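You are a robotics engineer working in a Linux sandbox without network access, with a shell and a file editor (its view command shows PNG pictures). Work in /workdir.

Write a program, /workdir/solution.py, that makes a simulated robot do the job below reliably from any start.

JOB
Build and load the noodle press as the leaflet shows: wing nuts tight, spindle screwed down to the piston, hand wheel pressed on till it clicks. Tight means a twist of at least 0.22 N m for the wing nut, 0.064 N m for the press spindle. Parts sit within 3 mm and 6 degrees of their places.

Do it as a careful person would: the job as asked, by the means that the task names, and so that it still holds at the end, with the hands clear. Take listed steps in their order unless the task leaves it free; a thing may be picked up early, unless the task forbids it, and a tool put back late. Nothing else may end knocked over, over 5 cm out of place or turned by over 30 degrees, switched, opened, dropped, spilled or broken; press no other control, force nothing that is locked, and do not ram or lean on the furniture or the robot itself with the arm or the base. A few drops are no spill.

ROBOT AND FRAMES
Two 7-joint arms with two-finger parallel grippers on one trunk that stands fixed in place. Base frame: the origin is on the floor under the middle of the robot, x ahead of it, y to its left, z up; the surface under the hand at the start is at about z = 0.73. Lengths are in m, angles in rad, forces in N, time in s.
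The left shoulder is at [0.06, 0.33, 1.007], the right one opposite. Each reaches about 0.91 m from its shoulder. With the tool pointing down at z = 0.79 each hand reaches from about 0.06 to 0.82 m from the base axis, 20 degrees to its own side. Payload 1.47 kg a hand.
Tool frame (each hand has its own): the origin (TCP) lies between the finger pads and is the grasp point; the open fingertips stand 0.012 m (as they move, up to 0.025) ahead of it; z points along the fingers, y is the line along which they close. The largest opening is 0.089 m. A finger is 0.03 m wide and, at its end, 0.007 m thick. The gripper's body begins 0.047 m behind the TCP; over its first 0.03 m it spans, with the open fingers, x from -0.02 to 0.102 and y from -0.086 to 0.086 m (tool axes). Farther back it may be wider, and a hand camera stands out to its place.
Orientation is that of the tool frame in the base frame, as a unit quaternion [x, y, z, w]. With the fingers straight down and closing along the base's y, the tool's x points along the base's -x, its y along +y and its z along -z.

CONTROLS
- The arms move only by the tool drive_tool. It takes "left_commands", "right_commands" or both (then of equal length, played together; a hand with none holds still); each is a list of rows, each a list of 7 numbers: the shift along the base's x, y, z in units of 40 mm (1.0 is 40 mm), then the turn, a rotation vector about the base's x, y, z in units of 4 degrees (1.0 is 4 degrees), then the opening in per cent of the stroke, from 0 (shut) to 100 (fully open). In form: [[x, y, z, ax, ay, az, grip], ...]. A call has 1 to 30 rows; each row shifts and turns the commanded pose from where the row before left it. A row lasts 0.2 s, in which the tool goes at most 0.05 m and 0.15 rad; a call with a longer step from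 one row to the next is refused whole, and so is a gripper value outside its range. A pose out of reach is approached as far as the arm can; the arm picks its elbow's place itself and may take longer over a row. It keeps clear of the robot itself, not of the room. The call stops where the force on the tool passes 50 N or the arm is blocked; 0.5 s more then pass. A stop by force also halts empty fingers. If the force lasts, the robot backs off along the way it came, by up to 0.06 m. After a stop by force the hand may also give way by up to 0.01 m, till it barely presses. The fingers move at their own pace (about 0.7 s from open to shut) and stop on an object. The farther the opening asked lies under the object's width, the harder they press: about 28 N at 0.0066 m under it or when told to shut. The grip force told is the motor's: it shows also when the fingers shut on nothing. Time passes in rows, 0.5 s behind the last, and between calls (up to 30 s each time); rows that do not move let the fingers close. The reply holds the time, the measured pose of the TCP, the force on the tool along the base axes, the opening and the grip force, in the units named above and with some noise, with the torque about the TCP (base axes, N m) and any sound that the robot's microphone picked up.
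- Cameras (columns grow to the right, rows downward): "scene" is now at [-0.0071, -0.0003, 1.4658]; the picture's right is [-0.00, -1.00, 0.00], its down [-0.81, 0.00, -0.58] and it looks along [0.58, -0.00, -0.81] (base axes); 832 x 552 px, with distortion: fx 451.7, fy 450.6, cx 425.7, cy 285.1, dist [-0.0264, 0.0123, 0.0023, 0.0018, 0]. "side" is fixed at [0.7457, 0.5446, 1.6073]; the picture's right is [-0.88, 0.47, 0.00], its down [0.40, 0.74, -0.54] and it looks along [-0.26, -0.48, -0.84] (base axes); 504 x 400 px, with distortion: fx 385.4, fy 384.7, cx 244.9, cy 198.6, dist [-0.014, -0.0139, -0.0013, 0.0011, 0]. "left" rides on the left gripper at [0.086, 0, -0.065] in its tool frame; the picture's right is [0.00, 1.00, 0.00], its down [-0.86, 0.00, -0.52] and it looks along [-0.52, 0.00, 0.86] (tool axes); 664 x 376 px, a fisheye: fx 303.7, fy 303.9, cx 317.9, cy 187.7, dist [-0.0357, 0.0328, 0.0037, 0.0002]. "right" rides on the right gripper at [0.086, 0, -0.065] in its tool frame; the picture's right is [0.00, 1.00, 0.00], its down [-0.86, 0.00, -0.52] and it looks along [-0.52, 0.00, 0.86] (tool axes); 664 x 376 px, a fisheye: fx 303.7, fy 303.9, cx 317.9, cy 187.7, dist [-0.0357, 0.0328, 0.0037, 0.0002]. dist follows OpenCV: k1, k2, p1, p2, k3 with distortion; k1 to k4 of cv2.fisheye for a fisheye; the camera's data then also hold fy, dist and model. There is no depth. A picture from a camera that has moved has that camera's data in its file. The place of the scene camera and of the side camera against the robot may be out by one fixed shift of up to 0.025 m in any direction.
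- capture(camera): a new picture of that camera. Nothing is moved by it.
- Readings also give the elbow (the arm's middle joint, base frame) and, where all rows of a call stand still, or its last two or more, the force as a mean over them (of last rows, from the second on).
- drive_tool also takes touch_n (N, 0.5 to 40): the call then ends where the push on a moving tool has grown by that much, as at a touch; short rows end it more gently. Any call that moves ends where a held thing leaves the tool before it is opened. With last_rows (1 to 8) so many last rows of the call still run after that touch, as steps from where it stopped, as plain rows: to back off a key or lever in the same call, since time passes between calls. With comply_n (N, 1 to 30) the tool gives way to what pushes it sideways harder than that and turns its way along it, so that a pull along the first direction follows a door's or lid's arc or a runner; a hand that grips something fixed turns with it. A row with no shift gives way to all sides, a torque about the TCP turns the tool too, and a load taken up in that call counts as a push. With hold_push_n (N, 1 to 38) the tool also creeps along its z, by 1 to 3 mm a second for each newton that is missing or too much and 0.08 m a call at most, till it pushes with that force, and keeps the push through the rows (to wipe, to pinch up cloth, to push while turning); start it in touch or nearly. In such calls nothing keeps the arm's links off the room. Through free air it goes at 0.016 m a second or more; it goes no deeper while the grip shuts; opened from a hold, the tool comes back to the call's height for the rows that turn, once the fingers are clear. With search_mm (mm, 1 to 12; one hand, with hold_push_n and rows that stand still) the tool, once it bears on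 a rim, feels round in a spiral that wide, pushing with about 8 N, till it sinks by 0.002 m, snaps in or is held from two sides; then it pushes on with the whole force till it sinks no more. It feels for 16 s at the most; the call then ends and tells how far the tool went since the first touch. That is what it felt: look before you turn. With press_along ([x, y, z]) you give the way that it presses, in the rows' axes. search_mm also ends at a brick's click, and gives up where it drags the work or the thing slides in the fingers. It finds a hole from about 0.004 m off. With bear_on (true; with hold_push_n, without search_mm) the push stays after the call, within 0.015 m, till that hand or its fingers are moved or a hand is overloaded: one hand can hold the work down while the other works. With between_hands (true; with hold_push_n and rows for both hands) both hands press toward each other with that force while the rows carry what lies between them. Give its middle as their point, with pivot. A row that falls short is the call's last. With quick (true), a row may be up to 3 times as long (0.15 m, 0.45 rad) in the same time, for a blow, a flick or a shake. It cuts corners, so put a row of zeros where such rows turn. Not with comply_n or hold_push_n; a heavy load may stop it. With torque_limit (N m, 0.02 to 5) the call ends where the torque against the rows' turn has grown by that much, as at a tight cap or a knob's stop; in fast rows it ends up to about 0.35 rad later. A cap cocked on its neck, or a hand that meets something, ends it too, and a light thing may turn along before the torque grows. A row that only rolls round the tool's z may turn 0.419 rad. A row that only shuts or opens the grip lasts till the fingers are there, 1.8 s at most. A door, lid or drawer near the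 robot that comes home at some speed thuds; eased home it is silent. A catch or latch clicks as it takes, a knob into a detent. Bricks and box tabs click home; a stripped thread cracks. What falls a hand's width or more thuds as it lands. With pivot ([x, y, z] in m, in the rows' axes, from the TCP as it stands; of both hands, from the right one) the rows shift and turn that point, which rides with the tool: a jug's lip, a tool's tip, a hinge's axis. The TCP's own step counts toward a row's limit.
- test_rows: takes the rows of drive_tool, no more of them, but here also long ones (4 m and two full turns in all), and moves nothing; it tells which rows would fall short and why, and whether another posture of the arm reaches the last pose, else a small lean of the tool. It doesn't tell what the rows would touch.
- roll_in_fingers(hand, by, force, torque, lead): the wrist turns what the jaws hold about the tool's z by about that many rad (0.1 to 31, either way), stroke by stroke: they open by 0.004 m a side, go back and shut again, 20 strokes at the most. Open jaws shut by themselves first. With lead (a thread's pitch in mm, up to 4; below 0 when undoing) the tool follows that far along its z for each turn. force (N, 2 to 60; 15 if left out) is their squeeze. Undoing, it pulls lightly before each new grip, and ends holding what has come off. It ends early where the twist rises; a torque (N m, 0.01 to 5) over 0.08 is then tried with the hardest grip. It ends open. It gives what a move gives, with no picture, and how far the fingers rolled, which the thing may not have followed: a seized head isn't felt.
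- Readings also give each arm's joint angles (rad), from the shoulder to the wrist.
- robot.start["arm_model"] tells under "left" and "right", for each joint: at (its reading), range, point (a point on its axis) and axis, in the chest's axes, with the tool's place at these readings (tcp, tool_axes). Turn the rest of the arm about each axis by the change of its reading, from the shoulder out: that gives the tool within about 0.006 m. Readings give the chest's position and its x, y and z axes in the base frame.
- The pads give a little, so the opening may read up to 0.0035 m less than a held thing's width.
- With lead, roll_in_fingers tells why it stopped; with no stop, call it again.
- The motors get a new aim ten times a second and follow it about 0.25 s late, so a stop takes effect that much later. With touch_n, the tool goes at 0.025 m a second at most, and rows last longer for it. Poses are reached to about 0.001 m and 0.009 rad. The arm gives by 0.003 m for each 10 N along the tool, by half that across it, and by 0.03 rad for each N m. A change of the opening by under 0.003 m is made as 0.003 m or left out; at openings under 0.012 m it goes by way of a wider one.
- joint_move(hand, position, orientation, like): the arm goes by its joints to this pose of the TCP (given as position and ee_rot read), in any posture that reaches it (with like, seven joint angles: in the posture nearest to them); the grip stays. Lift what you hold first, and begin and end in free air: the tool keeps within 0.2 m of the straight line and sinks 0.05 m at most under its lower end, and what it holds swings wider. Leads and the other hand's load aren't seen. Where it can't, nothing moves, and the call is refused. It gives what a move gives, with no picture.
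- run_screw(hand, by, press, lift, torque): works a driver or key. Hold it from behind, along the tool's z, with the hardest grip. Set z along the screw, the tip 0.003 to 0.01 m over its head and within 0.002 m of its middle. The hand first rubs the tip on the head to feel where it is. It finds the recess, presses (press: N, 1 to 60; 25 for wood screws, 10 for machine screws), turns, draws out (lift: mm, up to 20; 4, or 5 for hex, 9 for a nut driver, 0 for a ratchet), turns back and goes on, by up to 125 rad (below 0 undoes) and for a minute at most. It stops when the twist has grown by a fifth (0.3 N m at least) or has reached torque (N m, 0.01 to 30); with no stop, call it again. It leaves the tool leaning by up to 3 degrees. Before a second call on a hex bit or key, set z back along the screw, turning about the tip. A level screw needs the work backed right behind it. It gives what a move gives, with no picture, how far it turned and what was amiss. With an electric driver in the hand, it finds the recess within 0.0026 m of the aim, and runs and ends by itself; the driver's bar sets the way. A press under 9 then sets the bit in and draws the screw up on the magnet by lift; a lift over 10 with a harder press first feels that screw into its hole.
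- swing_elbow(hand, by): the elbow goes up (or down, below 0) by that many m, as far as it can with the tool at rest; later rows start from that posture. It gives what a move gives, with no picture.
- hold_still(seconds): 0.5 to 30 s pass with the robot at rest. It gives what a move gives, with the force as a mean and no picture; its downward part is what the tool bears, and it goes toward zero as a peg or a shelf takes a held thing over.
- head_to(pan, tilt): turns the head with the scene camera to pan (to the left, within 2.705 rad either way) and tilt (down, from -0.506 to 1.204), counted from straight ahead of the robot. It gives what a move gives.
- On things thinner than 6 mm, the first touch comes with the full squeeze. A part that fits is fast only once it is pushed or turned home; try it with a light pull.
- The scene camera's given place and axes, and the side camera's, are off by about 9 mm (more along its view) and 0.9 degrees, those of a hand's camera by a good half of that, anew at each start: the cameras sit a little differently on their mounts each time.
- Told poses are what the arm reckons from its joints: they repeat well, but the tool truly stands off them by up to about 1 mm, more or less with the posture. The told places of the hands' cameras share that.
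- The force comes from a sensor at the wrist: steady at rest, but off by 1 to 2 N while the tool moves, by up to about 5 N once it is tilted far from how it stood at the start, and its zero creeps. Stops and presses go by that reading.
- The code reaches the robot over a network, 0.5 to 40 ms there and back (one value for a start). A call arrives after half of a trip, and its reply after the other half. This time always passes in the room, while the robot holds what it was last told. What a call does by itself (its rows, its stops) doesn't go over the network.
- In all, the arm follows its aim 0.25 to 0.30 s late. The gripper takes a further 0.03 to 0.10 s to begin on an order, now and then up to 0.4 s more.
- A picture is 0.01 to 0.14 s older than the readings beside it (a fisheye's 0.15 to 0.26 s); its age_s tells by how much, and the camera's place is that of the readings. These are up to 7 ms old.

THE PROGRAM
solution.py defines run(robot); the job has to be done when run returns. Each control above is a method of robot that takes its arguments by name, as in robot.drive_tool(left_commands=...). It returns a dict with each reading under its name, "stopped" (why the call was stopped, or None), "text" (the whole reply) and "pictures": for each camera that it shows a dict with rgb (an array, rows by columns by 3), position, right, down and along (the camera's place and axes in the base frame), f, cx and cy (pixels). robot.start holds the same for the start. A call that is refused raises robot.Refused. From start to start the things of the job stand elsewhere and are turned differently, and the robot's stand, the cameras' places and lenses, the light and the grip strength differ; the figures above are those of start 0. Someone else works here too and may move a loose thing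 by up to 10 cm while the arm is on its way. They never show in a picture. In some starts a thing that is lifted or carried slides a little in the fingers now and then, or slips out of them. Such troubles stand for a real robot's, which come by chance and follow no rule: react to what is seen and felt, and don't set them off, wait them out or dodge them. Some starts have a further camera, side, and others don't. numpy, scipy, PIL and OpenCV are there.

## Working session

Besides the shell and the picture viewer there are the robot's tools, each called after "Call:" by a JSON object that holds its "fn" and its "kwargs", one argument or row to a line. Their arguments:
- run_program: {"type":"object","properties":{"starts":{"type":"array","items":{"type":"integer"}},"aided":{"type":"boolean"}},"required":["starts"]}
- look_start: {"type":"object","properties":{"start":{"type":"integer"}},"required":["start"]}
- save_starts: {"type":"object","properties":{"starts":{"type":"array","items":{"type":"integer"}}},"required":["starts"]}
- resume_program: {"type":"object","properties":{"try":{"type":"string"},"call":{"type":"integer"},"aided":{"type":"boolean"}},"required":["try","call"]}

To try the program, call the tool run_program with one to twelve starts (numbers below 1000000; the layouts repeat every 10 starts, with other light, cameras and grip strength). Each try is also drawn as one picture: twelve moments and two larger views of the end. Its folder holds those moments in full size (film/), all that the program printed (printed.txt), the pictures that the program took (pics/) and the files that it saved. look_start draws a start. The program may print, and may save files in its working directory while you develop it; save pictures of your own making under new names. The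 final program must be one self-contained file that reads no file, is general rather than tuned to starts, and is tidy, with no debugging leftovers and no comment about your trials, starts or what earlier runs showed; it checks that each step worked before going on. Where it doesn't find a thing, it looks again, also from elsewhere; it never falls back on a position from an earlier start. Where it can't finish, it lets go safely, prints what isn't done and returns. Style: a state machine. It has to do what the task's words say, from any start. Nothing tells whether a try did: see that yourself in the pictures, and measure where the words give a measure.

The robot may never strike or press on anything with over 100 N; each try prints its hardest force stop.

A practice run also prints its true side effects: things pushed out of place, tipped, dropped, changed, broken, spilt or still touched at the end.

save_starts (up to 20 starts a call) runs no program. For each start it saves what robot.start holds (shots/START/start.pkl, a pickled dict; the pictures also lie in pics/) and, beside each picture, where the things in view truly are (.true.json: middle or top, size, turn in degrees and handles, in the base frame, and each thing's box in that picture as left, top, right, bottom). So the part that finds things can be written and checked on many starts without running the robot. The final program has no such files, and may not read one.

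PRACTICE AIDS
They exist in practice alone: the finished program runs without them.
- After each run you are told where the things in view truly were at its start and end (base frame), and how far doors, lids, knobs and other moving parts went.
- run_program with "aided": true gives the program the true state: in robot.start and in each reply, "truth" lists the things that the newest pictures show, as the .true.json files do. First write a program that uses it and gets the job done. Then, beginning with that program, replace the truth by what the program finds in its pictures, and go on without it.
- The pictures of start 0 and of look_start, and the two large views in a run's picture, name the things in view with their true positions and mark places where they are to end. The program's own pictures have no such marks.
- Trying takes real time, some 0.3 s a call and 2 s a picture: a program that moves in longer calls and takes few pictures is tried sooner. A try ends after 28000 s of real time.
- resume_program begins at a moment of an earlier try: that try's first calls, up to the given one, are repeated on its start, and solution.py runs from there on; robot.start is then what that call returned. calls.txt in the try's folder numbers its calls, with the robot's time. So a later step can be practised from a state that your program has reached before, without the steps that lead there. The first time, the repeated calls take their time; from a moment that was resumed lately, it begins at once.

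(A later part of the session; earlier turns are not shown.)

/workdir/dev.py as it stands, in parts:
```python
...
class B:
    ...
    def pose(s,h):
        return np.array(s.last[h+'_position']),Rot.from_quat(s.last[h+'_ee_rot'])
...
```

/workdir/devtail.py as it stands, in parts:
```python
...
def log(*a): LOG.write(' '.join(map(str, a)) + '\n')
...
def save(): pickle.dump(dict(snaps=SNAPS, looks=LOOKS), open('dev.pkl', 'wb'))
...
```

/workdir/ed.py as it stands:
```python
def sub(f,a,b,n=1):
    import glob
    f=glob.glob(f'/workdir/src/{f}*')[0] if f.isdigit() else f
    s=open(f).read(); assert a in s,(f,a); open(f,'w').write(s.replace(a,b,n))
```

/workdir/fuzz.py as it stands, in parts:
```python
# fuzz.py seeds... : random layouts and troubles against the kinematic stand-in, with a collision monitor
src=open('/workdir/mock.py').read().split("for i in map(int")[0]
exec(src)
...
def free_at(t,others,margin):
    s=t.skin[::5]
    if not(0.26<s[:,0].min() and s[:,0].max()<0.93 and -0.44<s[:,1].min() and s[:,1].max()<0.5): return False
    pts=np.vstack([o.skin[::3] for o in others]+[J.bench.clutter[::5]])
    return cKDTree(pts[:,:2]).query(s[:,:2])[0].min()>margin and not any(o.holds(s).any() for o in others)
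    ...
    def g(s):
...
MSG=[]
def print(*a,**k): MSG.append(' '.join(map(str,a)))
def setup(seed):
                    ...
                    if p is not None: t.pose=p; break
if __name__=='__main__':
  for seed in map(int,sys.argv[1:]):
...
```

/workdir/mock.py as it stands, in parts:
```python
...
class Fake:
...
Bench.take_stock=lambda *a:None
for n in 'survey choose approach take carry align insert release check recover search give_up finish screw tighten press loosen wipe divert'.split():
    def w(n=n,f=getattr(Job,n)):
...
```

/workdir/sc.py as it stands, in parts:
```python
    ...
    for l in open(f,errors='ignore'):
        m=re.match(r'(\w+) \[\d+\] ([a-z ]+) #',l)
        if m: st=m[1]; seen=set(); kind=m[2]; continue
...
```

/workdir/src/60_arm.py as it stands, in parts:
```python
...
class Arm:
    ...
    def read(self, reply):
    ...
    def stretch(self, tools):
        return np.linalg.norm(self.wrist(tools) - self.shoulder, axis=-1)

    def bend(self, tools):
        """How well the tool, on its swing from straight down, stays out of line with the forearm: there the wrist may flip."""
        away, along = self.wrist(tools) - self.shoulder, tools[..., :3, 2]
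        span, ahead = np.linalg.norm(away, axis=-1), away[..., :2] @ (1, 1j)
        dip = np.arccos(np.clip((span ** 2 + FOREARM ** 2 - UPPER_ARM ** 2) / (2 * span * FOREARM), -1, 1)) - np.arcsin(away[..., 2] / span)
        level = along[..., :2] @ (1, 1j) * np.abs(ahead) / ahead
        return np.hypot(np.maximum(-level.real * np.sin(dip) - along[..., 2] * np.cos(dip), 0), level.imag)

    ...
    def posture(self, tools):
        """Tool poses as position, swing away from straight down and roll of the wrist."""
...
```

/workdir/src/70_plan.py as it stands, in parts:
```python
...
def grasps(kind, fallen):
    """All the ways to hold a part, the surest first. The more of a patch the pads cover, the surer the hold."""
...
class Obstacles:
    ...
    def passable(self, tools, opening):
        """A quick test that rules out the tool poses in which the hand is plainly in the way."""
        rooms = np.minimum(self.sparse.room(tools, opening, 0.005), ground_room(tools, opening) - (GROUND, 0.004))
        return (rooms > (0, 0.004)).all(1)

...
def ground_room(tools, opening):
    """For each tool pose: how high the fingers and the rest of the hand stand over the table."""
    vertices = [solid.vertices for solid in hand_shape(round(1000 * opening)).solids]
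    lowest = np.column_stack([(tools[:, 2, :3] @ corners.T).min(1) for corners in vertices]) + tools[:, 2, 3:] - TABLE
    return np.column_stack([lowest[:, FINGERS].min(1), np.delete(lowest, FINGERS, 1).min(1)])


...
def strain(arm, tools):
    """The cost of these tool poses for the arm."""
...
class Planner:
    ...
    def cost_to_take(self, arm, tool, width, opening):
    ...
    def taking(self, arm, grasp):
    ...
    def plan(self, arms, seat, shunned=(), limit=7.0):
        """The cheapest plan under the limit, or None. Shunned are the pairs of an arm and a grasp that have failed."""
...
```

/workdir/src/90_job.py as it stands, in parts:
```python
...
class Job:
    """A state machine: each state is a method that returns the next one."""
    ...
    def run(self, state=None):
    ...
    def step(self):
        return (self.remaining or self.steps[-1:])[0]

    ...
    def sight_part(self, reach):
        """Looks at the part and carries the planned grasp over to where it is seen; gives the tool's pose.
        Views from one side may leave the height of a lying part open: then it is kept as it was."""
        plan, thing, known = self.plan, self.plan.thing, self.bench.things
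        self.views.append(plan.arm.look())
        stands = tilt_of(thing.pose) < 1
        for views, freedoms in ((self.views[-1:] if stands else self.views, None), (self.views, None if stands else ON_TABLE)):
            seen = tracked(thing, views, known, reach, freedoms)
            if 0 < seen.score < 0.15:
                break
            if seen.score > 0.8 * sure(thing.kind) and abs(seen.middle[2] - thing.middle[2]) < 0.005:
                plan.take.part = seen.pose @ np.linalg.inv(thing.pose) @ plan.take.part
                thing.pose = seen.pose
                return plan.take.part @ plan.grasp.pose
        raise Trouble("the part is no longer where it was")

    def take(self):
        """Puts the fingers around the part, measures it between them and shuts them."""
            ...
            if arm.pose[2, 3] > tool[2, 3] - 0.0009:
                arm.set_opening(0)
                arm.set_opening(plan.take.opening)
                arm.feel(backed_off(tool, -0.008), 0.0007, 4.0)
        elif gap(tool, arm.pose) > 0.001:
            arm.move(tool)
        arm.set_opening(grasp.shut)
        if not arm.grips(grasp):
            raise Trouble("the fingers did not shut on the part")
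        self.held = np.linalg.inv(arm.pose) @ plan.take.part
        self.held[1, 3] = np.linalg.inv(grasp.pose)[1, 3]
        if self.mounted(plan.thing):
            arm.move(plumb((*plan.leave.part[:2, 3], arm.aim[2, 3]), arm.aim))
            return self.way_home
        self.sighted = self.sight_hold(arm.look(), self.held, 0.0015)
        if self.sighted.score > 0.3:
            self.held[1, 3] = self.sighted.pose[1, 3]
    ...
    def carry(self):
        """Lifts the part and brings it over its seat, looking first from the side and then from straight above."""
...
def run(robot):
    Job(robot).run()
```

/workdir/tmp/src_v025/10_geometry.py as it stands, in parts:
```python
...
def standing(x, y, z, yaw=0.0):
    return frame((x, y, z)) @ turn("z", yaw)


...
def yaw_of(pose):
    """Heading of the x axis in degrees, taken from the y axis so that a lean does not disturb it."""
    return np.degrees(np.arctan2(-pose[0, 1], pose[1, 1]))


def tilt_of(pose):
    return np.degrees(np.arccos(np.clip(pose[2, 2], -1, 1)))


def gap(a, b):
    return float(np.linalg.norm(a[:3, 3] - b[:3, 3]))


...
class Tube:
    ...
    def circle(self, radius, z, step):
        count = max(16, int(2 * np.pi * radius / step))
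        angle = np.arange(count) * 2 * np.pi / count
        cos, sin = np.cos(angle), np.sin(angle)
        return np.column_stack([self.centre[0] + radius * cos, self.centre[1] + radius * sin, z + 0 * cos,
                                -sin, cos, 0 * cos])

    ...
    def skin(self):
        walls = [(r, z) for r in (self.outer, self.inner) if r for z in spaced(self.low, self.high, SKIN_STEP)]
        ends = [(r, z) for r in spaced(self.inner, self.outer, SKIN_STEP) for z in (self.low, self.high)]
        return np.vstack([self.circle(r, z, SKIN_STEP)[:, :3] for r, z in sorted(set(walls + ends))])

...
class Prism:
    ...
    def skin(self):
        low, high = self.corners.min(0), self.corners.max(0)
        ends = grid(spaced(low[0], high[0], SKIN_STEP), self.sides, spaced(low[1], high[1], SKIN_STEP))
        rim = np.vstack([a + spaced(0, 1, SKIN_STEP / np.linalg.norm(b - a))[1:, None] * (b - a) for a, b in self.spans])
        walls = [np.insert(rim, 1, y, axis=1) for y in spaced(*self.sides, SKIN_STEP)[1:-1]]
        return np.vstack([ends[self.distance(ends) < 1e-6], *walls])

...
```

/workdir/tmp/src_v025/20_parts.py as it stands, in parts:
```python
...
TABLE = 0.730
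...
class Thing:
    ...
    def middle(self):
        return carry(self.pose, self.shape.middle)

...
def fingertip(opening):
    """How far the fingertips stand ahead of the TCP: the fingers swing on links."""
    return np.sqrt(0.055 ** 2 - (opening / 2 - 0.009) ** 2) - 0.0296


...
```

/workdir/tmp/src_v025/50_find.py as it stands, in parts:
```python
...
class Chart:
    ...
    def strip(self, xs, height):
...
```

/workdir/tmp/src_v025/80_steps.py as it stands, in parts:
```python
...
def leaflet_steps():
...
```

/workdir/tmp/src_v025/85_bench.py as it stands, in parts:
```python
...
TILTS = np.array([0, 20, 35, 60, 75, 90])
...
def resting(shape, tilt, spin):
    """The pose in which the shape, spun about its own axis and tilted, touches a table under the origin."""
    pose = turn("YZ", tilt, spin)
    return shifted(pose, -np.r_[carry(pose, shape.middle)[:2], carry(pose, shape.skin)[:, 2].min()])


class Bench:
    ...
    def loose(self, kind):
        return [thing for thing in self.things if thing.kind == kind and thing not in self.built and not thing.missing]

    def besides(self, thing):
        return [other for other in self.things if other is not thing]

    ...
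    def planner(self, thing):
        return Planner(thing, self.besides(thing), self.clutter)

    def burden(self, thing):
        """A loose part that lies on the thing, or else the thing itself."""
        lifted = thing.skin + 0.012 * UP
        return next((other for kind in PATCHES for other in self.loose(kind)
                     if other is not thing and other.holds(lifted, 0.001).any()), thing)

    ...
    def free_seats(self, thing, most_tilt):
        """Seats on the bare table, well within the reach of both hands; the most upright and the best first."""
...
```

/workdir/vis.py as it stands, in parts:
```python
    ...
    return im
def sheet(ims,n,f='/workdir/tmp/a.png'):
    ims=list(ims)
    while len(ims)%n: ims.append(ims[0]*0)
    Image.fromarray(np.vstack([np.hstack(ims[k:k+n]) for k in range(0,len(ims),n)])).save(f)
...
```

```bash
cd /workdir && cat > fz2.py <<'EOF'
# fz2.py seeds : keep and draw the state in which a fuzz run gave up
exec(open('/workdir/fuzz.py').read().split("if __name__")[0])
for seed in map(int,sys.argv[1:]):
    setup(seed); J.run(J.choose); B=J.bench
    pickle.dump(dict(things=[(t.kind,t.pose) for t in B.things],clutter=B.clutter,placed=[B.things.index(t) for t in B.built]),open(f'tmp/stuck_{seed}.pkl','wb'))
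EOF
cat > fz3.py <<'EOF'
exec(open('/workdir/mock.py').read().split("for i in map(int")[0])
from PIL import Image
def load(seed):
    global J,F
    F=Fake(); J=Job(F); B=J.bench; d=pickle.load(open(f'tmp/stuck_{seed}.pkl','rb')); B.things=[Thing(k,p) for k,p in d['things']]; B.built=[B.things[i] for i in d['placed']]; B.clutter=d['clutter']
    seat=B.seat(J.step); return J,min(B.loose(J.step.kind),key=lambda t:gap(t.pose,seat.poses[0]))
def draw(B,t,extra=()):
    im=np.full((400,400,3),255,np.uint8); c=t.middle
    for pts,col in [(B.clutter,(0,160,0))]+[(o.skin,None) for o in B.things if o is not t]+[(t.skin,(255,0,0))]+list(extra):
        for p in pts[np.argsort(pts[:,2])]:
            u,v=200-(p[1]-c[1])*1200,200-(p[0]-c[0])*1200; g=int(np.clip(200-(p[2]-TABLE)*1500,0,255))
            if 0<=u<400 and 0<=v<400: cv2.circle(im,(int(u),int(v)),2,col or (g,g,g),-1)
    return im
if __name__=='__main__':
    ims=[]
    for seed in map(int,sys.argv[1:]):
        J,t=load(seed); B=J.bench; P=B.planner(t)
        best=min((g.cost+P.taking(a,g).cost for a in J.arms for g in grasps(t.kind,P.fallen)))
        print(seed,t.kind,t.middle.round(3),'tilt',round(tilt_of(t.pose)),'best take',round(best,1),'burden',B.burden(t).kind)
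        im=draw(B,t); cv2.putText(im,f'{seed} {t.kind} {tilt_of(t.pose):.0f}',(5,20),0,0.6,(0,0,255),2); ims.append(im)
    while len(ims)%4: ims.append(ims[0]*0)
    Image.fromarray(np.vstack([np.hstack(ims[k:k+4]) for k in range(0,len(ims),4)])).save('tmp/a.png')
EOF
export OMP_NUM_THREADS=1 OPENBLAS_NUM_THREADS=1; python3 fz2.py 12 27 28 31 & python3 fz2.py 33 37 38; wait; python3 fz3.py 12 27 28 31 33 37 38
```

```text
12 short pillar [0.313 0.239 0.742] tilt 90 best take 0.3 burden short pillar
27 wing nut [ 0.912 -0.267  0.741] tilt 0 best take inf burden wing nut
28 long pillar [0.693 0.094 0.742] tilt 90 best take 0.1 burden long pillar
31 seal [ 0.804 -0.296  0.732] tilt 0 best take inf burden seal
33 long pillar [ 0.629 -0.069  0.742] tilt 90 best take 0.1 burden long pillar
37 wing nut [ 0.881 -0.233  0.741] tilt 0 best take inf burden wing nut
38 wing nut [ 0.821 -0.343  0.741] tilt 0 best take inf burden wing nut
```

View /workdir/tmp/a.png

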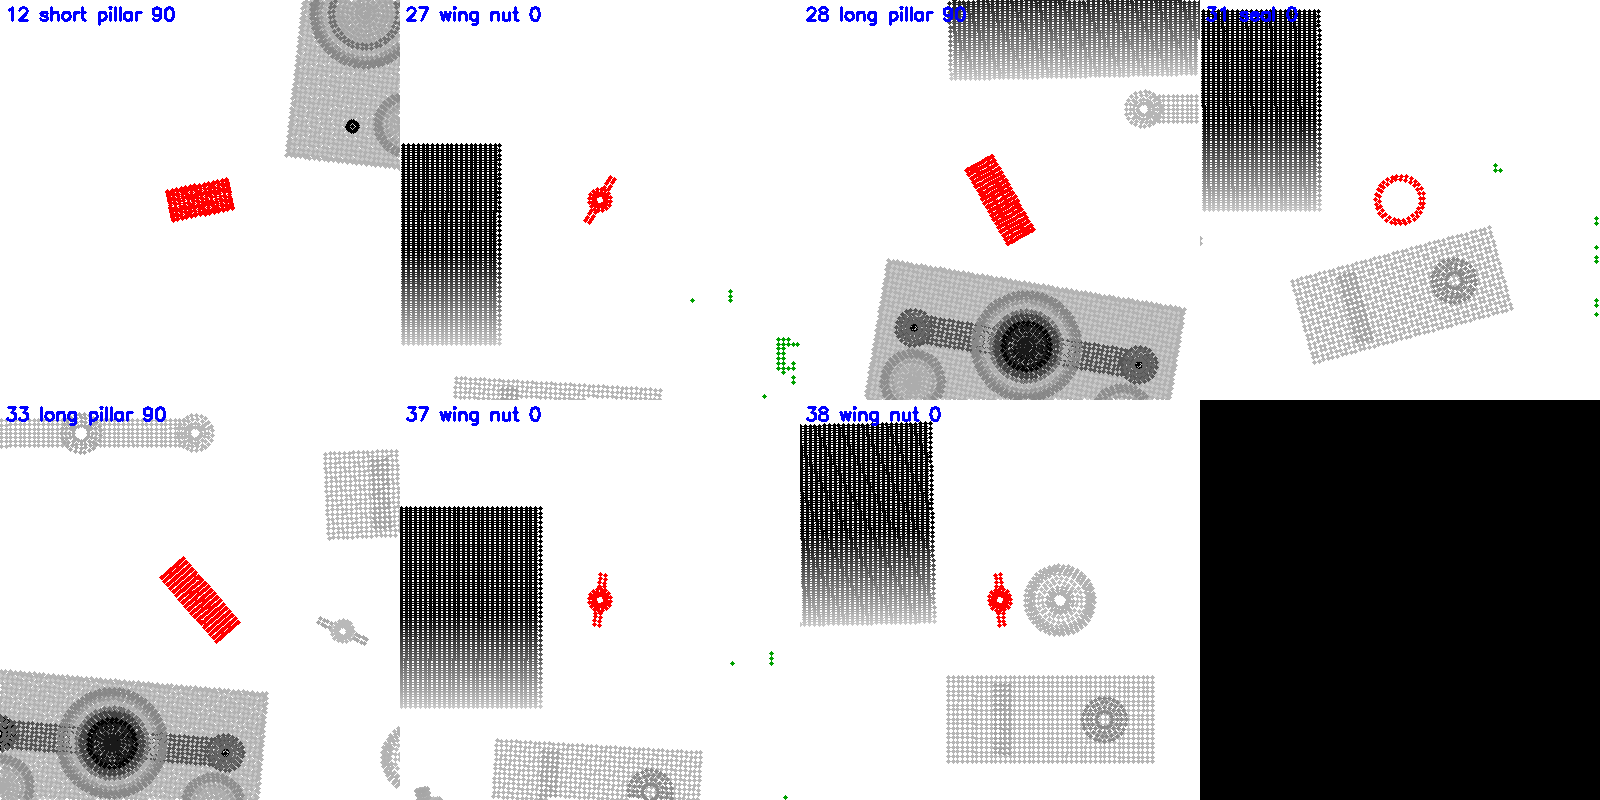

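```bash
cd /workdir && cat > fz4.py <<'EOF'
exec(open('/workdir/fz3.py').read().split("if __name__")[0])
def desc(arm, t):
    p = arm.posture(t); return f"sw{np.degrees(np.linalg.norm(p[3:6])):.0f} r{np.degrees(p[6]):.0f} s{arm.stretch(t):.3f} b{arm.bend(t):.2f}"
for seed in map(int,sys.argv[1:]):
    J,t=load(seed); B=J.bench; P=B.planner(t)
    print(seed,t.kind,'zmin',t.skin[:,2].min().round(4),'fallen',P.fallen,len(grasps(t.kind,P.fallen)))
    for lim in(7,30):
      for name,seat in [('seat',B.seat(J.step))]+[('free',s) for s in itertools.islice(B.free_seats(t,0),2)]:
        p=P.plan(J.arms,seat,limit=lim)
        print('  ',lim,name,seat.poses[0,:3,3].round(2),p and (round(p.cost,1),round(p.grasp.cost,1),round(p.take.cost,1),round(p.leave.cost,1),p.arm.name,desc(p.arm,p.take.part@p.grasp.pose),desc(p.arm,p.leave.part@p.grasp.pose),p.leave.drop))
    L=collections.defaultdict(lambda:np.inf) if (collections:=__import__('collections')) else 0
    for a in J.arms:
        for g in grasps(t.kind,P.fallen):
            z=g.pose[:3,2]; k=(a.name,round(np.degrees(np.arctan2(-z[0],-z[2])))); L[k]=min(L[k],g.cost+P.taking(a,g).cost)
    print('   ',{k:round(float(v),1) for k,v in sorted(L.items()) if v<np.inf})
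EOF
export OMP_NUM_THREADS=1 OPENBLAS_NUM_THREADS=1; python3 fz4.py 12 28 33 31 38
```

```text
12 short pillar zmin 0.73 fallen False 171
   7 seat [0.37 0.11 0.74] None
   7 free [ 0.33 -0.06  0.73] None
   7 free [0.33 0.28 0.73] None
   30 seat [0.37 0.11 0.74] None
   30 free [ 0.33 -0.06  0.73] None
   30 free [0.33 0.28 0.73] None
    {('left', -82): 0.4, ('left', 82): 0.5, ('right', -98): 0.3, ('right', -90): 0.3, ('right', -82): 0.5, ('right', 82): 0.3, ('right', 90): 0.3, ('right', 98): 0.4}
28 long pillar zmin 0.73 fallen False 202
   7 seat [0.59 0.17 0.81] None
   7 free [0.39 0.12 0.73] None
   7 free [0.37 0.04 0.73] None
   30 seat [0.59 0.17 0.81] None
   30 free [0.39 0.12 0.73] None
   30 free [0.37 0.04 0.73] None
    {('left', -98): 0.1, ('left', -90): 0.1, ('left', -82): 0.6, ('left', 82): 0.1, ('left', 90): 0.1, ('left', 98): 0.2, ('right', 82): 1.7}
33 long pillar zmin 0.73 fallen False 202
   7 seat [ 0.5  -0.09  0.81] None
   7 free [ 0.33 -0.18  0.73] None
   7 free [ 0.33 -0.02  0.73] None
   30 seat [ 0.5  -0.09  0.81] None
   30 free [ 0.33 -0.18  0.73] None
   30 free [ 0.33 -0.02  0.73] None
    {('left', -98): 0.2, ('left', -90): 0.2, ('left', -82): 0.3, ('left', 82): 0.3, ('left', 90): 0.2, ('left', 98): 0.2, ('right', -98): 0.1, ('right', -90): 0.1, ('right', -82): 0.2, ('right', 82): 0.2, ('right', 90): 0.1, ('right', 98): 0.2}
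31 seal zmin 0.73 fallen False 418
   7 seat [0.46 0.08 0.81] None
   7 free [ 0.48 -0.08  0.73] None
   7 free [ 0.43 -0.14  0.73] None
   30 seat [0.46 0.08 0.81] None
   30 free [ 0.48 -0.08  0.73] None
   30 free [ 0.43 -0.14  0.73] None
    {}
38 wing nut zmin 0.73 fallen False 868
   7 seat [0.49 0.03 0.9 ] None
   7 free [ 0.33 -0.2   0.73] None
   7 free [ 0.33 -0.12  0.73] None
   30 seat [0.49 0.03 0.9 ] None
   30 free [ 0.33 -0.2   0.73] None
   30 free [ 0.33 -0.12  0.73] None
    {}
```

```bash
cd /workdir && cat > fz5.py <<'EOF'
exec(open('/workdir/fz3.py').read().split("if __name__")[0])
J,t=load(12); B=J.bench; P=B.planner(t); arm=J.arms[0]
seen=set()
for g in grasps(t.kind,False):
    z=g.pose[:3,2]; lean=round(np.degrees(np.arctan2(-z[0],-z[2])))
    if lean in seen or lean<0: continue
    seen.add(lean); tools=P.poses@g.pose; k=tools[:,2,2].argmin()
    print(lean,carry(g.pose,(0,0,fingertip(g.width))).round(4),round(g.cost,2),'down',tools[k,2,2].round(2),'strain',strain(arm,tools)[k].round(2),'ground',ground_room(tools[k][None],g.width).round(4),P.near.passable(tools[k][None],g.width),P.cost_to_take(arm,tools[k],g.width,g.width+0.022), P.taking(arm,g).cost)
EOF
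export OMP_NUM_THREADS=1 OPENBLAS_NUM_THREADS=1; python3 fz5.py; grep -a -B1 -A12 "left the tool" runs/024_start4*/log.txt | grep -a "PLAN\|found" | cut -c1-260 | head; for f in runs/02[014]_start*/log.txt; do grep -a -A2 "^  found" $f | grep -a -A2 "pillar.*, 90)\]\|barrel.*, 90)\]\|dough.*, 90)\]\|piston.*, 90)\]" | grep -a PLAN; done
```

```text
68 [-0.0074 -0.      0.0299] 0.04 down -0.92 strain 0.51 ground [[-0.0008  0.038 ]] [False] 0.9281858593732234 inf
112 [-0.0074 -0.      0.0361] 0.04 down -0.92 strain 0.4 ground [[-0.0008  0.038 ]] [False] 0.018907345668003762 inf
22 [0.    0.    0.015] 0.04 down -0.38 strain 1.35 ground [[-0.0016  0.0017]] [False] inf inf
75 [-0.0077 -0.      0.0309] 0.04 down -0.97 strain 0.45 ground [[0.0007 0.0413]] [False] 0.0003978461319485622 inf
105 [-0.0077 -0.      0.0351] 0.04 down -0.97 strain 0.36 ground [[0.0007 0.0413]] [False] 0.018907345668003905 inf
15 [0.    0.    0.015] 0.05 down -0.26 strain 1.58 ground [[-0.0022 -0.0147]] [False] inf inf
60 [-0.0069 -0.      0.029 ] 0.05 down -0.87 strain 0.58 ground [[-0.0021  0.0343]] [False] inf inf
82 [-0.0079 -0.      0.032 ] 0.05 down -0.99 strain inf ground [[0.0024 0.0441]] [ True] 0.0 inf
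98 [-0.0079 -0.      0.034 ] 0.05 down -0.99 strain inf ground [[0.0024 0.0441]] [ True] 0.0 inf
90 [-0.008 -0.     0.033] 0.05 down -1.0 strain inf ground [[0.0043 0.0463]] [ True] 0.0 inf
0 [0.    0.    0.015] 0.05 down -0.0 strain inf ground [[-0.0132 -0.0532]] [False] inf inf
7 [0.    0.    0.015] 0.05 down -0.13 strain inf ground [[-0.0026 -0.0305]] [False] inf inf
30 [0.    0.    0.015] 0.06 down -0.5 strain 1.13 ground [[-0.0007  0.0182]] [False] inf inf
38 [0.    0.    0.015] 0.14 down -0.61 strain 0.94 ground [[0.0004 0.026 ]] [False] inf inf
45 [0.    0.    0.015] 0.22 down -0.71 strain 0.78 ground [[0.0017 0.0314]] [False] inf inf
53 [0.    0.    0.015] 0.32 down -0.79 strain 0.68 ground [[0.0032 0.0365]] [False] inf inf
  PLAN long pillar F left cost 1.6 (0.2 0.5 0.9) w 0.0246 lean 45/-0 tip [ 0.  0. 30.] drop 0.0 | sw45 r-70 s0.292 b0.65 | sw45 r82 s0.501 b0.96 cpu 0.9
```

```bash
cd /workdir && cat > mv.py <<'EOF'
# mv.py : where things were moved to, or fell to
import re,glob,pickle,numpy as np,sys
np.set_printoptions(precision=3,suppress=True)
for f in sorted(glob.glob('runs/0[12][0-9]_start*/log.txt')):
    if f[5:8]<'014': continue
    last=None;why=None
    for l in open(f,errors='ignore'):
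        m=re.match(r'    fit ([a-z ]+) ([\d.]+).* at \[(.*)\]',l)
        if m and st in('approach','take') and float(m[2])>0.3: last=(m[1],eval(m[3]))
        m=re.match(r'(\w+) \[\d+\] ([a-z ]+) #',l)
        if m: st=m[1]
        if l.startswith('PRINT'): why=l[6:].strip()
        if l.startswith('  found') and why and last:
            r=[x for x in eval(l[8:l.rindex(']')+1]) if x[0]==last[0]]
            if r and len(r)==1: print(f[5:-8],last[0],np.array(last[1][:2]),'->',np.array(r[0][2]),r[0][3],r[0][1],'d %.3f'%np.linalg.norm(np.subtract(last[1][:2],r[0][2][:2])),'SLIP' if 'left the' in why else 'MOVED' if 'no longer' in why or 'did not shut' in why else why[-30:])
            why=None
EOF
python3 mv.py | sort -k2,3 | cut -c1-150; python3 - <<'EOF'
import pickle,numpy as np,collections
K=collections.defaultdict(list)
for i in range(10):
    for k,p in pickle.load(open(f'/workdir/tmp/pre_{i}.pkl','rb'))['things']: K[k].append(np.hypot(p[0,3]-0.06,abs(p[1,3])-0.33))
print({k:np.round(sorted(v)[-2:],2).tolist() for k,v in K.items()})
EOF
```

```text
019_start23 barrel [0.651 0.237] -> [0.647 0.213 0.755] 0  d 0.025 SLIP
016_start4 black die [ 0.463 -0.387] -> [ 0.509 -0.348  0.742] 0  d 0.060 MOVED
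016_start4 black die [ 0.467 -0.387] -> [ 0.463 -0.386  0.742] 0  d 0.004 SLIP
019_start20 black die [ 0.597 -0.16 ] -> [ 0.546 -0.     0.756] 0  d 0.168 ve: the part is not to be seen
019_start20 black die [ 0.597 -0.16 ] -> [ 0.546 -0.     0.756] 0  d 0.168 ve: the part is not to be seen
019_start20 black die [ 0.597 -0.16 ] -> [ 0.546 -0.     0.756] 0  d 0.168 ve: the part is not to be seen
019_start20 black die [ 0.597 -0.16 ] -> [ 0.546 -0.     0.756] 0  d 0.168 ve: the part is not to be seen
019_start20 black die [ 0.597 -0.16 ] -> [ 0.546 -0.001  0.756] 0  d 0.167 ve: the part is not to be seen
019_start20 black die [ 0.597 -0.16 ] -> [ 0.546 -0.001  0.756] 0  d 0.167 ve: the part is not to be seen
019_start20 black die [ 0.597 -0.16 ] -> [ 0.546 -0.001  0.756] 0  d 0.167 ve: the part is not to be seen
019_start20 black die [ 0.597 -0.16 ] -> [ 0.546 -0.001  0.756] 0  d 0.167 ve: the part is not to be seen
019_start20 black die [ 0.597 -0.16 ] -> [ 0.546 -0.001  0.756] 0  d 0.167 ve: the part is not to be seen
019_start20 black die [ 0.597 -0.16 ] -> [ 0.546 -0.001  0.756] 0  d 0.167 ve: the part is not to be seen
019_start20 black die [ 0.597 -0.16 ] -> [ 0.546 -0.001  0.756] 0  d 0.167 ve: the part is not to be seen
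024_start42 black die [ 0.563 -0.279] -> [ 0.484 -0.239  0.742] 0  d 0.089 MOVED
026_start56 black die [ 0.377 -0.16 ] -> [ 0.543 -0.103  0.756] 0  d 0.176 ve: the part is not to be seen
016_start5 bowl [0.377 0.269] -> [ 0.439 -0.1    0.758] 0  d 0.374  is not seen where it was left
024_start47 bowl [0.445 0.281] -> [0.388 0.36  0.744] 0  d 0.097 MOVED
021_start37 bowl [0.446 0.281] -> [0.421 0.37  0.744] 0  d 0.092 mething on its way to the part
015_start0 bowl [0.58  0.178] -> [0.493 0.224 0.744] 0  d 0.098 MOVED
024_start40 bowl [0.581 0.177] -> [0.656 0.2   0.744] 0  d 0.079 MOVED
016_start3 brass die [ 0.59  -0.067] -> [ 0.53  -0.056  0.742] 0  d 0.061 MOVED
019_start23 brass die [ 0.589 -0.068] -> [ 0.594 -0.016  0.742] 0  d 0.052 mething on its way to the part
024_start49 brass die [ 0.469 -0.238] -> [ 0.457 -0.197  0.742] 0  d 0.043 SLIP
024_start47 bridge [0.368 0.039] -> [0.379 0.038 0.74 ] 0  d 0.011 SLIP
024_start45 bridge [0.428 0.139] -> [0.428 0.139 0.74 ] 0  d 0.000 SLIP
016_start2 copper die [ 0.484 -0.362] -> [ 0.474 -0.307  0.742] 0  d 0.056 MOVED
016_start7 copper die [ 0.773 -0.368] -> [0.511 0.132 0.756] 0  d 0.565  is not seen where it was left
019_start24 copper die [ 0.384 -0.307] -> [ 0.297 -0.339  0.742] 0  d 0.093 MOVED
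019_start29 copper die [ 0.383 -0.209] -> [ 0.306 -0.232  0.741] 178  d 0.080 SLIP
019_start29 copper die [ 0.383 -0.209] -> [ 0.306 -0.232  0.741] 178  d 0.080 die: no grasp reaches the part
019_start29 copper die [ 0.383 -0.209] -> [ 0.306 -0.232  0.741] 178  d 0.080 die: no grasp reaches the part
019_start29 copper die [ 0.383 -0.209] -> [ 0.306 -0.232  0.741] 178  d 0.080 die: no grasp reaches the part
019_start29 copper die [ 0.383 -0.209] -> [ 0.306 -0.232  0.741] 178  d 0.080 die: no grasp reaches the part
020_start29 copper die [ 0.247 -0.258] -> [ 0.344 -0.185  0.742] 0  d 0.121  is not seen where it was left
021_start32 copper die [ 0.484 -0.362] -> [ 0.474 -0.269  0.742] 0  d 0.093 MOVED
021_start34 copper die [ 0.384 -0.307] -> [ 0.449 -0.265  0.742] 0  d 0.077 MOVED
024_start44 copper die [ 0.384 -0.306] -> [ 0.454 -0.299  0.742] 0  d 0.070 mething on its way to the part
016_start3 dough [0.567 0.44 ] -> [0.489 0.247 0.754] 0  d 0.208 SLIP
019_start22 dough [0.626 0.386] -> [0.654 0.339 0.754] 0  d 0.055 MOVED
019_start25 dough [0.763 0.221] -> [0.763 0.22  0.754] 0  d 0.001 SLIP
024_start44 dough [0.83  0.276] -> [0.684 0.132 0.754] 0  d 0.205 SLIP
024_start49 long pillar [0.569 0.095] -> [0.372 0.001 0.742] 90  d 0.218 SLIP
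024_start49 long pillar [0.583 0.216] -> [0.57  0.127 0.75 ] 105  d 0.090 SLIP
024_start41 piston [0.551 0.334] -> [0.482 0.292 0.742] 0  d 0.081 MOVED
021_start33 piston [0.654 0.337] -> [0.459 0.106 0.863] 22  d 0.303  is not seen where it was left
016_start0 seal [ 0.718 -0.232] -> [0.457 0.043 0.808] 0 MISSING d 0.379  is not seen where it was left
016_start0 seal [ 0.718 -0.232] -> [0.457 0.043 0.808] 0 MISSING d 0.379 al: the part is not to be seen
016_start0 seal [ 0.718 -0.232] -> [0.457 0.043 0.808] 0 MISSING d 0.379 al: the part is not to be seen
016_start0 seal [ 0.718 -0.232] -> [0.457 0.043 0.808] 0 MISSING d 0.379 al: the part is not to be seen
016_start0 seal [ 0.718 -0.232] -> [0.457 0.043 0.808] 0 MISSING d 0.379 al: the part is not to be seen
016_start0 seal [ 0.718 -0.232] -> [0.457 0.043 0.808] 0 MISSING d 0.379 al: the part is not to be seen
016_start0 seal [ 0.718 -0.232] -> [0.457 0.043 0.808] 0 MISSING d 0.379 al: the part is not to be seen
016_start0 seal [ 0.718 -0.232] -> [0.457 0.043 0.808] 0 MISSING d 0.379 al: the part is not to be seen
016_start0 seal [ 0.718 -0.232] -> [0.457 0.043 0.808] 0 MISSING d 0.379 al: the part is not to be seen
016_start0 seal [ 0.718 -0.232] -> [0.457 0.043 0.808] 0 MISSING d 0.379 al: the part is not to be seen
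016_start1 seal [ 0.713 -0.259] -> [ 0.583 -0.022  0.808] 0 MISSING d 0.270  is not seen where it was left
016_start1 seal [ 0.713 -0.259] -> [ 0.583 -0.022  0.808] 0 MISSING d 0.270 al: the part is not to be seen
016_start1 seal [ 0.713 -0.259] -> [ 0.583 -0.022  0.808] 0 MISSING d 0.270 al: the part is not to be seen
016_start1 seal [ 0.713 -0.259] -> [ 0.583 -0.022  0.808] 0 MISSING d 0.270 al: the part is not to be seen
016_start1 seal [ 0.713 -0.259] -> [ 0.583 -0.022  0.808] 0 MISSING d 0.270 al: the part is not to be seen
016_start1 seal [ 0.713 -0.259] -> [ 0.583 -0.022  0.808] 0 MISSING d 0.270 al: the part is not to be seen
016_start1 seal [ 0.713 -0.259] -> [ 0.583 -0.022  0.808] 0 MISSING d 0.270 al: the part is not to be seen
016_start1 seal [ 0.713 -0.259] -> [ 0.583 -0.022  0.808] 0 MISSING d 0.270 al: the part is not to be seen
016_start1 seal [ 0.713 -0.259] -> [ 0.583 -0.022  0.808] 0 MISSING d 0.270 al: the part is not to be seen
016_start1 seal [ 0.713 -0.259] -> [ 0.583 -0.022  0.808] 0 MISSING d 0.270 al: the part is not to be seen
016_start2 seal [ 0.721 -0.246] -> [ 0.725 -0.253  0.752] 22  d 0.008 MOVED
016_start2 seal [ 0.721 -0.246] -> [ 0.725 -0.254  0.756] 36  d 0.009 eal: no grasp reaches the part
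016_start3 seal [ 0.719 -0.22 ] -> [ 0.659 -0.223  0.732] 0  d 0.060 al: the part is not to be seen
016_start3 seal [ 0.719 -0.22 ] -> [0.46  0.106 0.808] 0 MISSING d 0.416  is not seen where it was left
016_start3 seal [ 0.719 -0.22 ] -> [0.46  0.106 0.808] 0 MISSING d 0.416 al: the part is not to be seen
016_start3 seal [ 0.719 -0.22 ] -> [0.46  0.106 0.808] 0 MISSING d 0.416 al: the part is not to be seen
016_start3 seal [ 0.719 -0.22 ] -> [0.46  0.106 0.808] 0 MISSING d 0.416 al: the part is not to be seen
016_start3 seal [ 0.719 -0.22 ] -> [0.46  0.106 0.808] 0 MISSING d 0.416 al: the part is not to be seen
016_start3 seal [ 0.719 -0.22 ] -> [0.46  0.106 0.808] 0 MISSING d 0.416 al: the part is not to be seen
016_start4 seal [ 0.721 -0.245] -> [ 0.723 -0.245  0.756] 0  d 0.002 MOVED
016_start4 seal [ 0.723 -0.245] -> [ 0.725 -0.244  0.756] 0  d 0.002 MOVED
016_start4 seal [ 0.725 -0.244] -> [ 0.727 -0.245  0.756] 0  d 0.002 MOVED
016_start4 seal [ 0.727 -0.245] -> [ 0.727 -0.244  0.756] 0  d 0.001 MOVED
016_start4 seal [ 0.728 -0.244] -> [ 0.728 -0.244  0.756] 0  d 0.000 MOVED
016_start4 seal [ 0.728 -0.244] -> [ 0.73  -0.242  0.756] 0  d 0.003 MOVED
016_start6 seal [ 0.733 -0.244] -> [ 0.583 -0.056  0.732] 0 MISSING d 0.241 SLIP
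016_start6 seal [ 0.733 -0.244] -> [ 0.613 -0.081  0.747] 1  d 0.203 eal: no grasp reaches the part
016_start6 seal [ 0.733 -0.244] -> [ 0.613 -0.082  0.747] 1  d 0.202 eal: no grasp reaches the part
016_start6 seal [ 0.733 -0.244] -> [ 0.613 -0.082  0.747] 1  d 0.202 eal: no grasp reaches the part
016_start6 seal [ 0.733 -0.244] -> [ 0.613 -0.082  0.747] 1  d 0.202 eal: no grasp reaches the part
016_start8 seal [ 0.721 -0.344] -> [ 0.729 -0.345  0.756] 0  d 0.008 MOVED
016_start8 seal [ 0.721 -0.345] -> [ 0.721 -0.345  0.756] 0  d 0.000 MOVED
016_start8 seal [ 0.721 -0.345] -> [ 0.722 -0.345  0.756] 0  d 0.001 MOVED
016_start8 seal [ 0.73  -0.345] -> [ 0.733 -0.344  0.756] 0  d 0.003 MOVED
016_start8 seal [ 0.733 -0.344] -> [ 0.736 -0.344  0.756] 0  d 0.003 MOVED
016_start8 seal [ 0.737 -0.344] -> [ 0.737 -0.344  0.756] 0  d 0.001 MOVED
016_start5 seal [0.411 0.082] -> [0.41  0.083 0.73 ] 1  d 0.001 MOVED
016_start5 seal [0.411 0.082] -> [0.41  0.083 0.73 ] 1  d 0.001 eal: no grasp reaches the part
016_start5 seal [0.411 0.082] -> [0.41  0.083 0.73 ] 1  d 0.001 eal: no grasp reaches the part
016_start5 seal [0.411 0.082] -> [0.41  0.083 0.73 ] 1  d 0.001 eal: no grasp reaches the part
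016_start5 seal [0.411 0.082] -> [0.41  0.083 0.73 ] 1  d 0.001 eal: no grasp reaches the part
016_start2 spindle [ 0.571 -0.064] -> [ 0.572 -0.064  0.911] 0  d 0.001  is not seen where it was left
016_start2 spindle [ 0.572 -0.063] -> [ 0.572 -0.064  0.911] 0  d 0.001  is not seen where it was left
016_start9 spindle [ 0.581 -0.02 ] -> [ 0.581 -0.02   0.909] 1  d 0.000  is not seen where it was left
019_start26 spindle [ 0.723 -0.281] -> [ 0.752 -0.303  0.749] 101  d 0.037 mething on its way to the part
019_start26 spindle [ 0.724 -0.279] -> [ 0.391 -0.152  0.741] 81  d 0.357  is not seen where it was left
021_start32 spindle [ 0.662 -0.23 ] -> [ 0.572 -0.063  0.917] 1  d 0.189 MOVED
021_start36 spindle [ 0.721 -0.279] -> [ 0.394 -0.154  0.741] 81  d 0.350  is not seen where it was left
021_start36 spindle [ 0.722 -0.277] -> [ 0.749 -0.302  0.748] 102  d 0.037 spindle: the arm fell short
021_start36 spindle [ 0.723 -0.281] -> [ 0.751 -0.305  0.748] 101  d 0.037 mething on its way to the part
021_start36 spindle [ 0.724 -0.28 ] -> [ 0.749 -0.302  0.749] 102  d 0.034 SLIP
023_start38 spindle [ 0.533 -0.113] -> [ 0.532 -0.115  0.909] 0  d 0.002  is not seen where it was left
016_start9 wheel [ 0.581 -0.02 ] -> [ 0.582 -0.02   0.943] 1  d 0.001 wheel: the arm fell short
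016_start9 wheel [ 0.582 -0.02 ] -> [ 0.582 -0.02   0.942] 1  d 0.000 wheel: the arm fell short
016_start9 wheel [ 0.582 -0.02 ] -> [ 0.582 -0.021  0.95 ] 0 MISSING d 0.001 wheel: the arm fell short
016_start9 wheel [ 0.723 -0.412] -> [ 0.581 -0.019  0.942] 1  d 0.418 wheel: the arm fell short
016_start2 wing nut [ 0.572 -0.362] -> [0.569 0.032 0.899] 1  d 0.394  is not seen where it was left
016_start7 wing nut [ 0.408 -0.161] -> [ 0.572 -0.045  0.896] 0 MISSING d 0.201  is not seen where it was left
016_start7 wing nut [ 0.525 -0.178] -> [0.556 0.144 0.897] 0  d 0.324  is not seen where it was left
016_start9 wing nut [ 0.53  -0.355] -> [ 0.58  -0.115  0.897] 1  d 0.245  is not seen where it was left
016_start9 wing nut [ 0.628 -0.27 ] -> [0.58  0.075 0.897] 0  d 0.348  is not seen where it was left
021_start31 wing nut [ 0.488 -0.304] -> [ 0.555 -0.342  0.741] 0  d 0.077 MOVED
021_start38 wing nut [ 0.312 -0.203] -> [ 0.336 -0.214  0.737] 124  d 0.026  is not seen where it was left
021_start38 wing nut [ 0.33  -0.199] -> [ 0.303 -0.204  0.737] 128  d 0.028 SLIP
023_start38 wing nut [ 0.313 -0.202] -> [ 0.33  -0.196  0.741] 0  d 0.018 MOVED
024_start48 wing nut [ 0.798 -0.455] -> [ 0.799 -0.457  0.741] 0  d 0.002 SLIP
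016_start0 yoke [ 0.69  -0.053] -> [0.72  0.023 0.736] 0  d 0.082 mething on its way to the part
016_start4 yoke [ 0.684 -0.071] -> [ 0.686 -0.071  0.736] 0  d 0.002 SLIP
019_start23 yoke [ 0.329 -0.139] -> [ 0.333 -0.129  0.736] 0  d 0.011 SLIP
019_start23 yoke [ 0.698 -0.008] -> [ 0.697 -0.009  0.736] 0  d 0.002 SLIP
019_start26 yoke [ 0.689 -0.03 ] -> [ 0.682 -0.097  0.736] 0  d 0.068 mething on its way to the part
024_start41 yoke [ 0.691 -0.045] -> [ 0.689 -0.045  0.736] 0  d 0.002 mething on its way to the part
024_start49 yoke [ 0.692 -0.03 ] -> [ 0.676 -0.08   0.736] 0  d 0.053 mething on its way to the part
{'leaflet': [0.8, 0.8], 'base': [0.6, 0.6], 'stand': [0.68, 0.73], 'yoke': [0.7, 0.72], 'bridge': [0.77, 0.77], 'bowl': [0.54, 0.69], 'sieve': [0.57, 0.72], 'brass die': [0.48, 0.59], 'copper die': [0.57, 0.71], 'black die': [0.56, 0.58], 'wheel': [0.67, 0.79], 'seal': [0.68, 0.76], 'barrel': [0.66, 0.69], 'long pillar': [0.75, 0.77], 'short pillar': [0.74, 0.81], 'piston': [0.69, 0.7], 'dough': [0.77, 0.85], 'wing nut': [0.77, 0.79], 'spindle': [0.71, 0.79]}
```

```bash
cd /workdir && cat > /tmp/e1.py <<'EOF'
from ed import sub
sub('85', '''the most upright and the best first."""''', '''the most upright and the best first.
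        In the last of them the thing lies as it does now."""''')
sub('85', '''else TILTS[TILTS <= most_tilt]
''', '''else sorted({*TILTS[TILTS <= most_tilt], round(tilt_of(thing.pose))})
''')
EOF
PYTHONPATH=$PYTHONPATH:/workdir python3 /tmp/e1.py; cat > drop.py <<'EOF'
# drop.py first last [kinds] : one part dropped at random at its step; can the step be done?
import os; os.environ['P']='0'
exec(open('/workdir/fuzz.py').read().split("if __name__")[0])
def snap(B): return dict(things=[(t.kind,t.pose.copy()) for t in B.things],clutter=B.clutter,placed=[B.things.index(t) for t in B.built])
def stages(k):
    f=f'tmp/stages_{k}.pkl'
    if not os.path.exists(f):
        setup(k); S={}; state=J.choose
        while state:
            if state==J.choose: S.setdefault(len(J.bench.built),snap(J.bench))
            n=len(J.bench.built); state=state()
            if len(J.bench.built)>n: S[len(J.bench.built)]=snap(J.bench)
        pickle.dump(S,open(f,'wb'))
    return pickle.load(open(f,'rb'))
ST=leaflet_steps()
RESTS={'short pillar':[0,90,90],'long pillar':[90],'barrel':[0,90,90],'dough':[0,90,90],'piston':[0,90],'sieve':[0,0,90,180],'wing nut':[0,125,180],'wheel':[0,180],'bridge':[0,0,180],'bowl':[0],'yoke':[0],'seal':[0],'spindle':[80]}
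def trial(seed,kinds):
    global G
    G=np.random.default_rng(seed); n=int(G.choice([i for i,s in enumerate(ST) if not kinds or s.kind in kinds])); k=seed%10; d=stages(k)[n]; setup(k); G=np.random.default_rng(seed+1); B=J.bench
    B.things=[Thing(a,b.copy()) for a,b in d['things']]; B.built=[B.things[i] for i in d['placed']]
    seat=B.seat(J.step); t=min(B.loose(J.step.kind),key=lambda t:gap(t.pose,seat.poses[0]))
    tilt=G.choice(RESTS.get(t.kind,[0,0,180]))
    for _ in range(999):
        c=(t.middle+G.random()*(seat.poses[0,:3,3]-t.middle))[:2]+0.04*G.standard_normal(2)
        m=replace(t,pose=standing(*c,TABLE,G.uniform(0,360) if t.kind not in('yoke','bridge') else yaw_of(t.pose)+G.uniform(-60,60))@resting(t.shape,tilt,90*(tilt==125)))
        if free_at(m,B.besides(t),0.003): t.pose=m.pose; break
    s0=snap(B); t0=time.time(); state=J.choose; moves=0
    while state and len(B.built)==n and not any(m.endswith('no grasp reaches the part') for m in MSG):
        try: moves+=state==J.approach; state=state()
        except Trouble as e: MSG.append(str(e)); J.tries+=1; state=J.recover if J.tries<16 else None
    ok=len(B.built)>n
    if not ok or HITS: pickle.dump(snap(B) if not ok else s0,open(f'tmp/stuck_{seed}.pkl','wb'))
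    builtins.print(seed,'OK ' if ok else 'BAD',t.kind,tilt,'moves',moves,'cpu',round(time.time()-t0),[m[:40] for m in MSG[:3]] or '',HITS or '',flush=True)
if __name__=='__main__':
    for seed in (range(int(sys.argv[1]),int(sys.argv[2])) if sys.argv[1]!='-' else map(int,sys.argv[2].split(','))): trial(seed,sys.argv[3:])
EOF
export OMP_NUM_THREADS=1 OPENBLAS_NUM_THREADS=1; (python3 drop.py 1000 1105 > tmp/m1.txt 2>&1 & python3 drop.py 1105 1210 > tmp/m2.txt 2>&1; wait); cat tmp/m1.txt tmp/m2.txt | grep -v "OK .*moves [123] cpu [0-9]* *$"
```

```text
Still running in the background as job /tmp/bash_jobs.1000/283f5dd85bee (pid 29830).
```

```bash
cd /workdir; cat tmp/m1.txt tmp/m2.txt | wc -l;  cat tmp/m1.txt tmp/m2.txt | grep -v "OK .*moves [123] cpu [0-9]* *$"; export OMP_NUM_THREADS=1 OPENBLAS_NUM_THREADS=1; python3 fz3.py $(cat tmp/m1.txt tmp/m2.txt | grep BAD | cut -d' ' -f1 | head -16)
```

```text
210
1057 BAD wing nut 180 moves 0 cpu 22 ['no grasp reaches the part'] 
1062 BAD wing nut 125 moves 0 cpu 19 ['no grasp reaches the part'] 
1064 BAD wing nut 180 moves 6 cpu 88 ['there is no free way for the hand', 'there is no free way for the hand', 'there is no free way for the hand'] 
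1084 BAD short pillar 90 moves 0 cpu 1 ['no grasp reaches the part'] 
1121 BAD short pillar 90 moves 0 cpu 3 ['no grasp reaches the part'] 
1124 BAD wing nut 125 moves 0 cpu 20 ['no grasp reaches the part'] 
1193 BAD wheel 180 moves 6 cpu 24 ['there is no free way for the hand', 'there is no free way for the hand', 'there is no free way for the hand'] 
1057 wing nut [ 0.844 -0.231  0.741] tilt 180 best take inf burden wing nut
1062 wing nut [ 0.658 -0.156  0.738] tilt 125 best take inf burden wing nut
1064 wing nut [ 0.643 -0.209  0.741] tilt 180 best take 1.2 burden wing nut
1084 short pillar [ 0.515 -0.005  0.742] tilt 90 best take inf burden short pillar
1121 short pillar [ 0.477 -0.002  0.742] tilt 90 best take inf burden short pillar
1124 wing nut [ 0.406 -0.188  0.738] tilt 125 best take inf burden wing nut
1193 wheel [ 0.419 -0.252  0.737] tilt 180 best take 1.1 burden wheel
```

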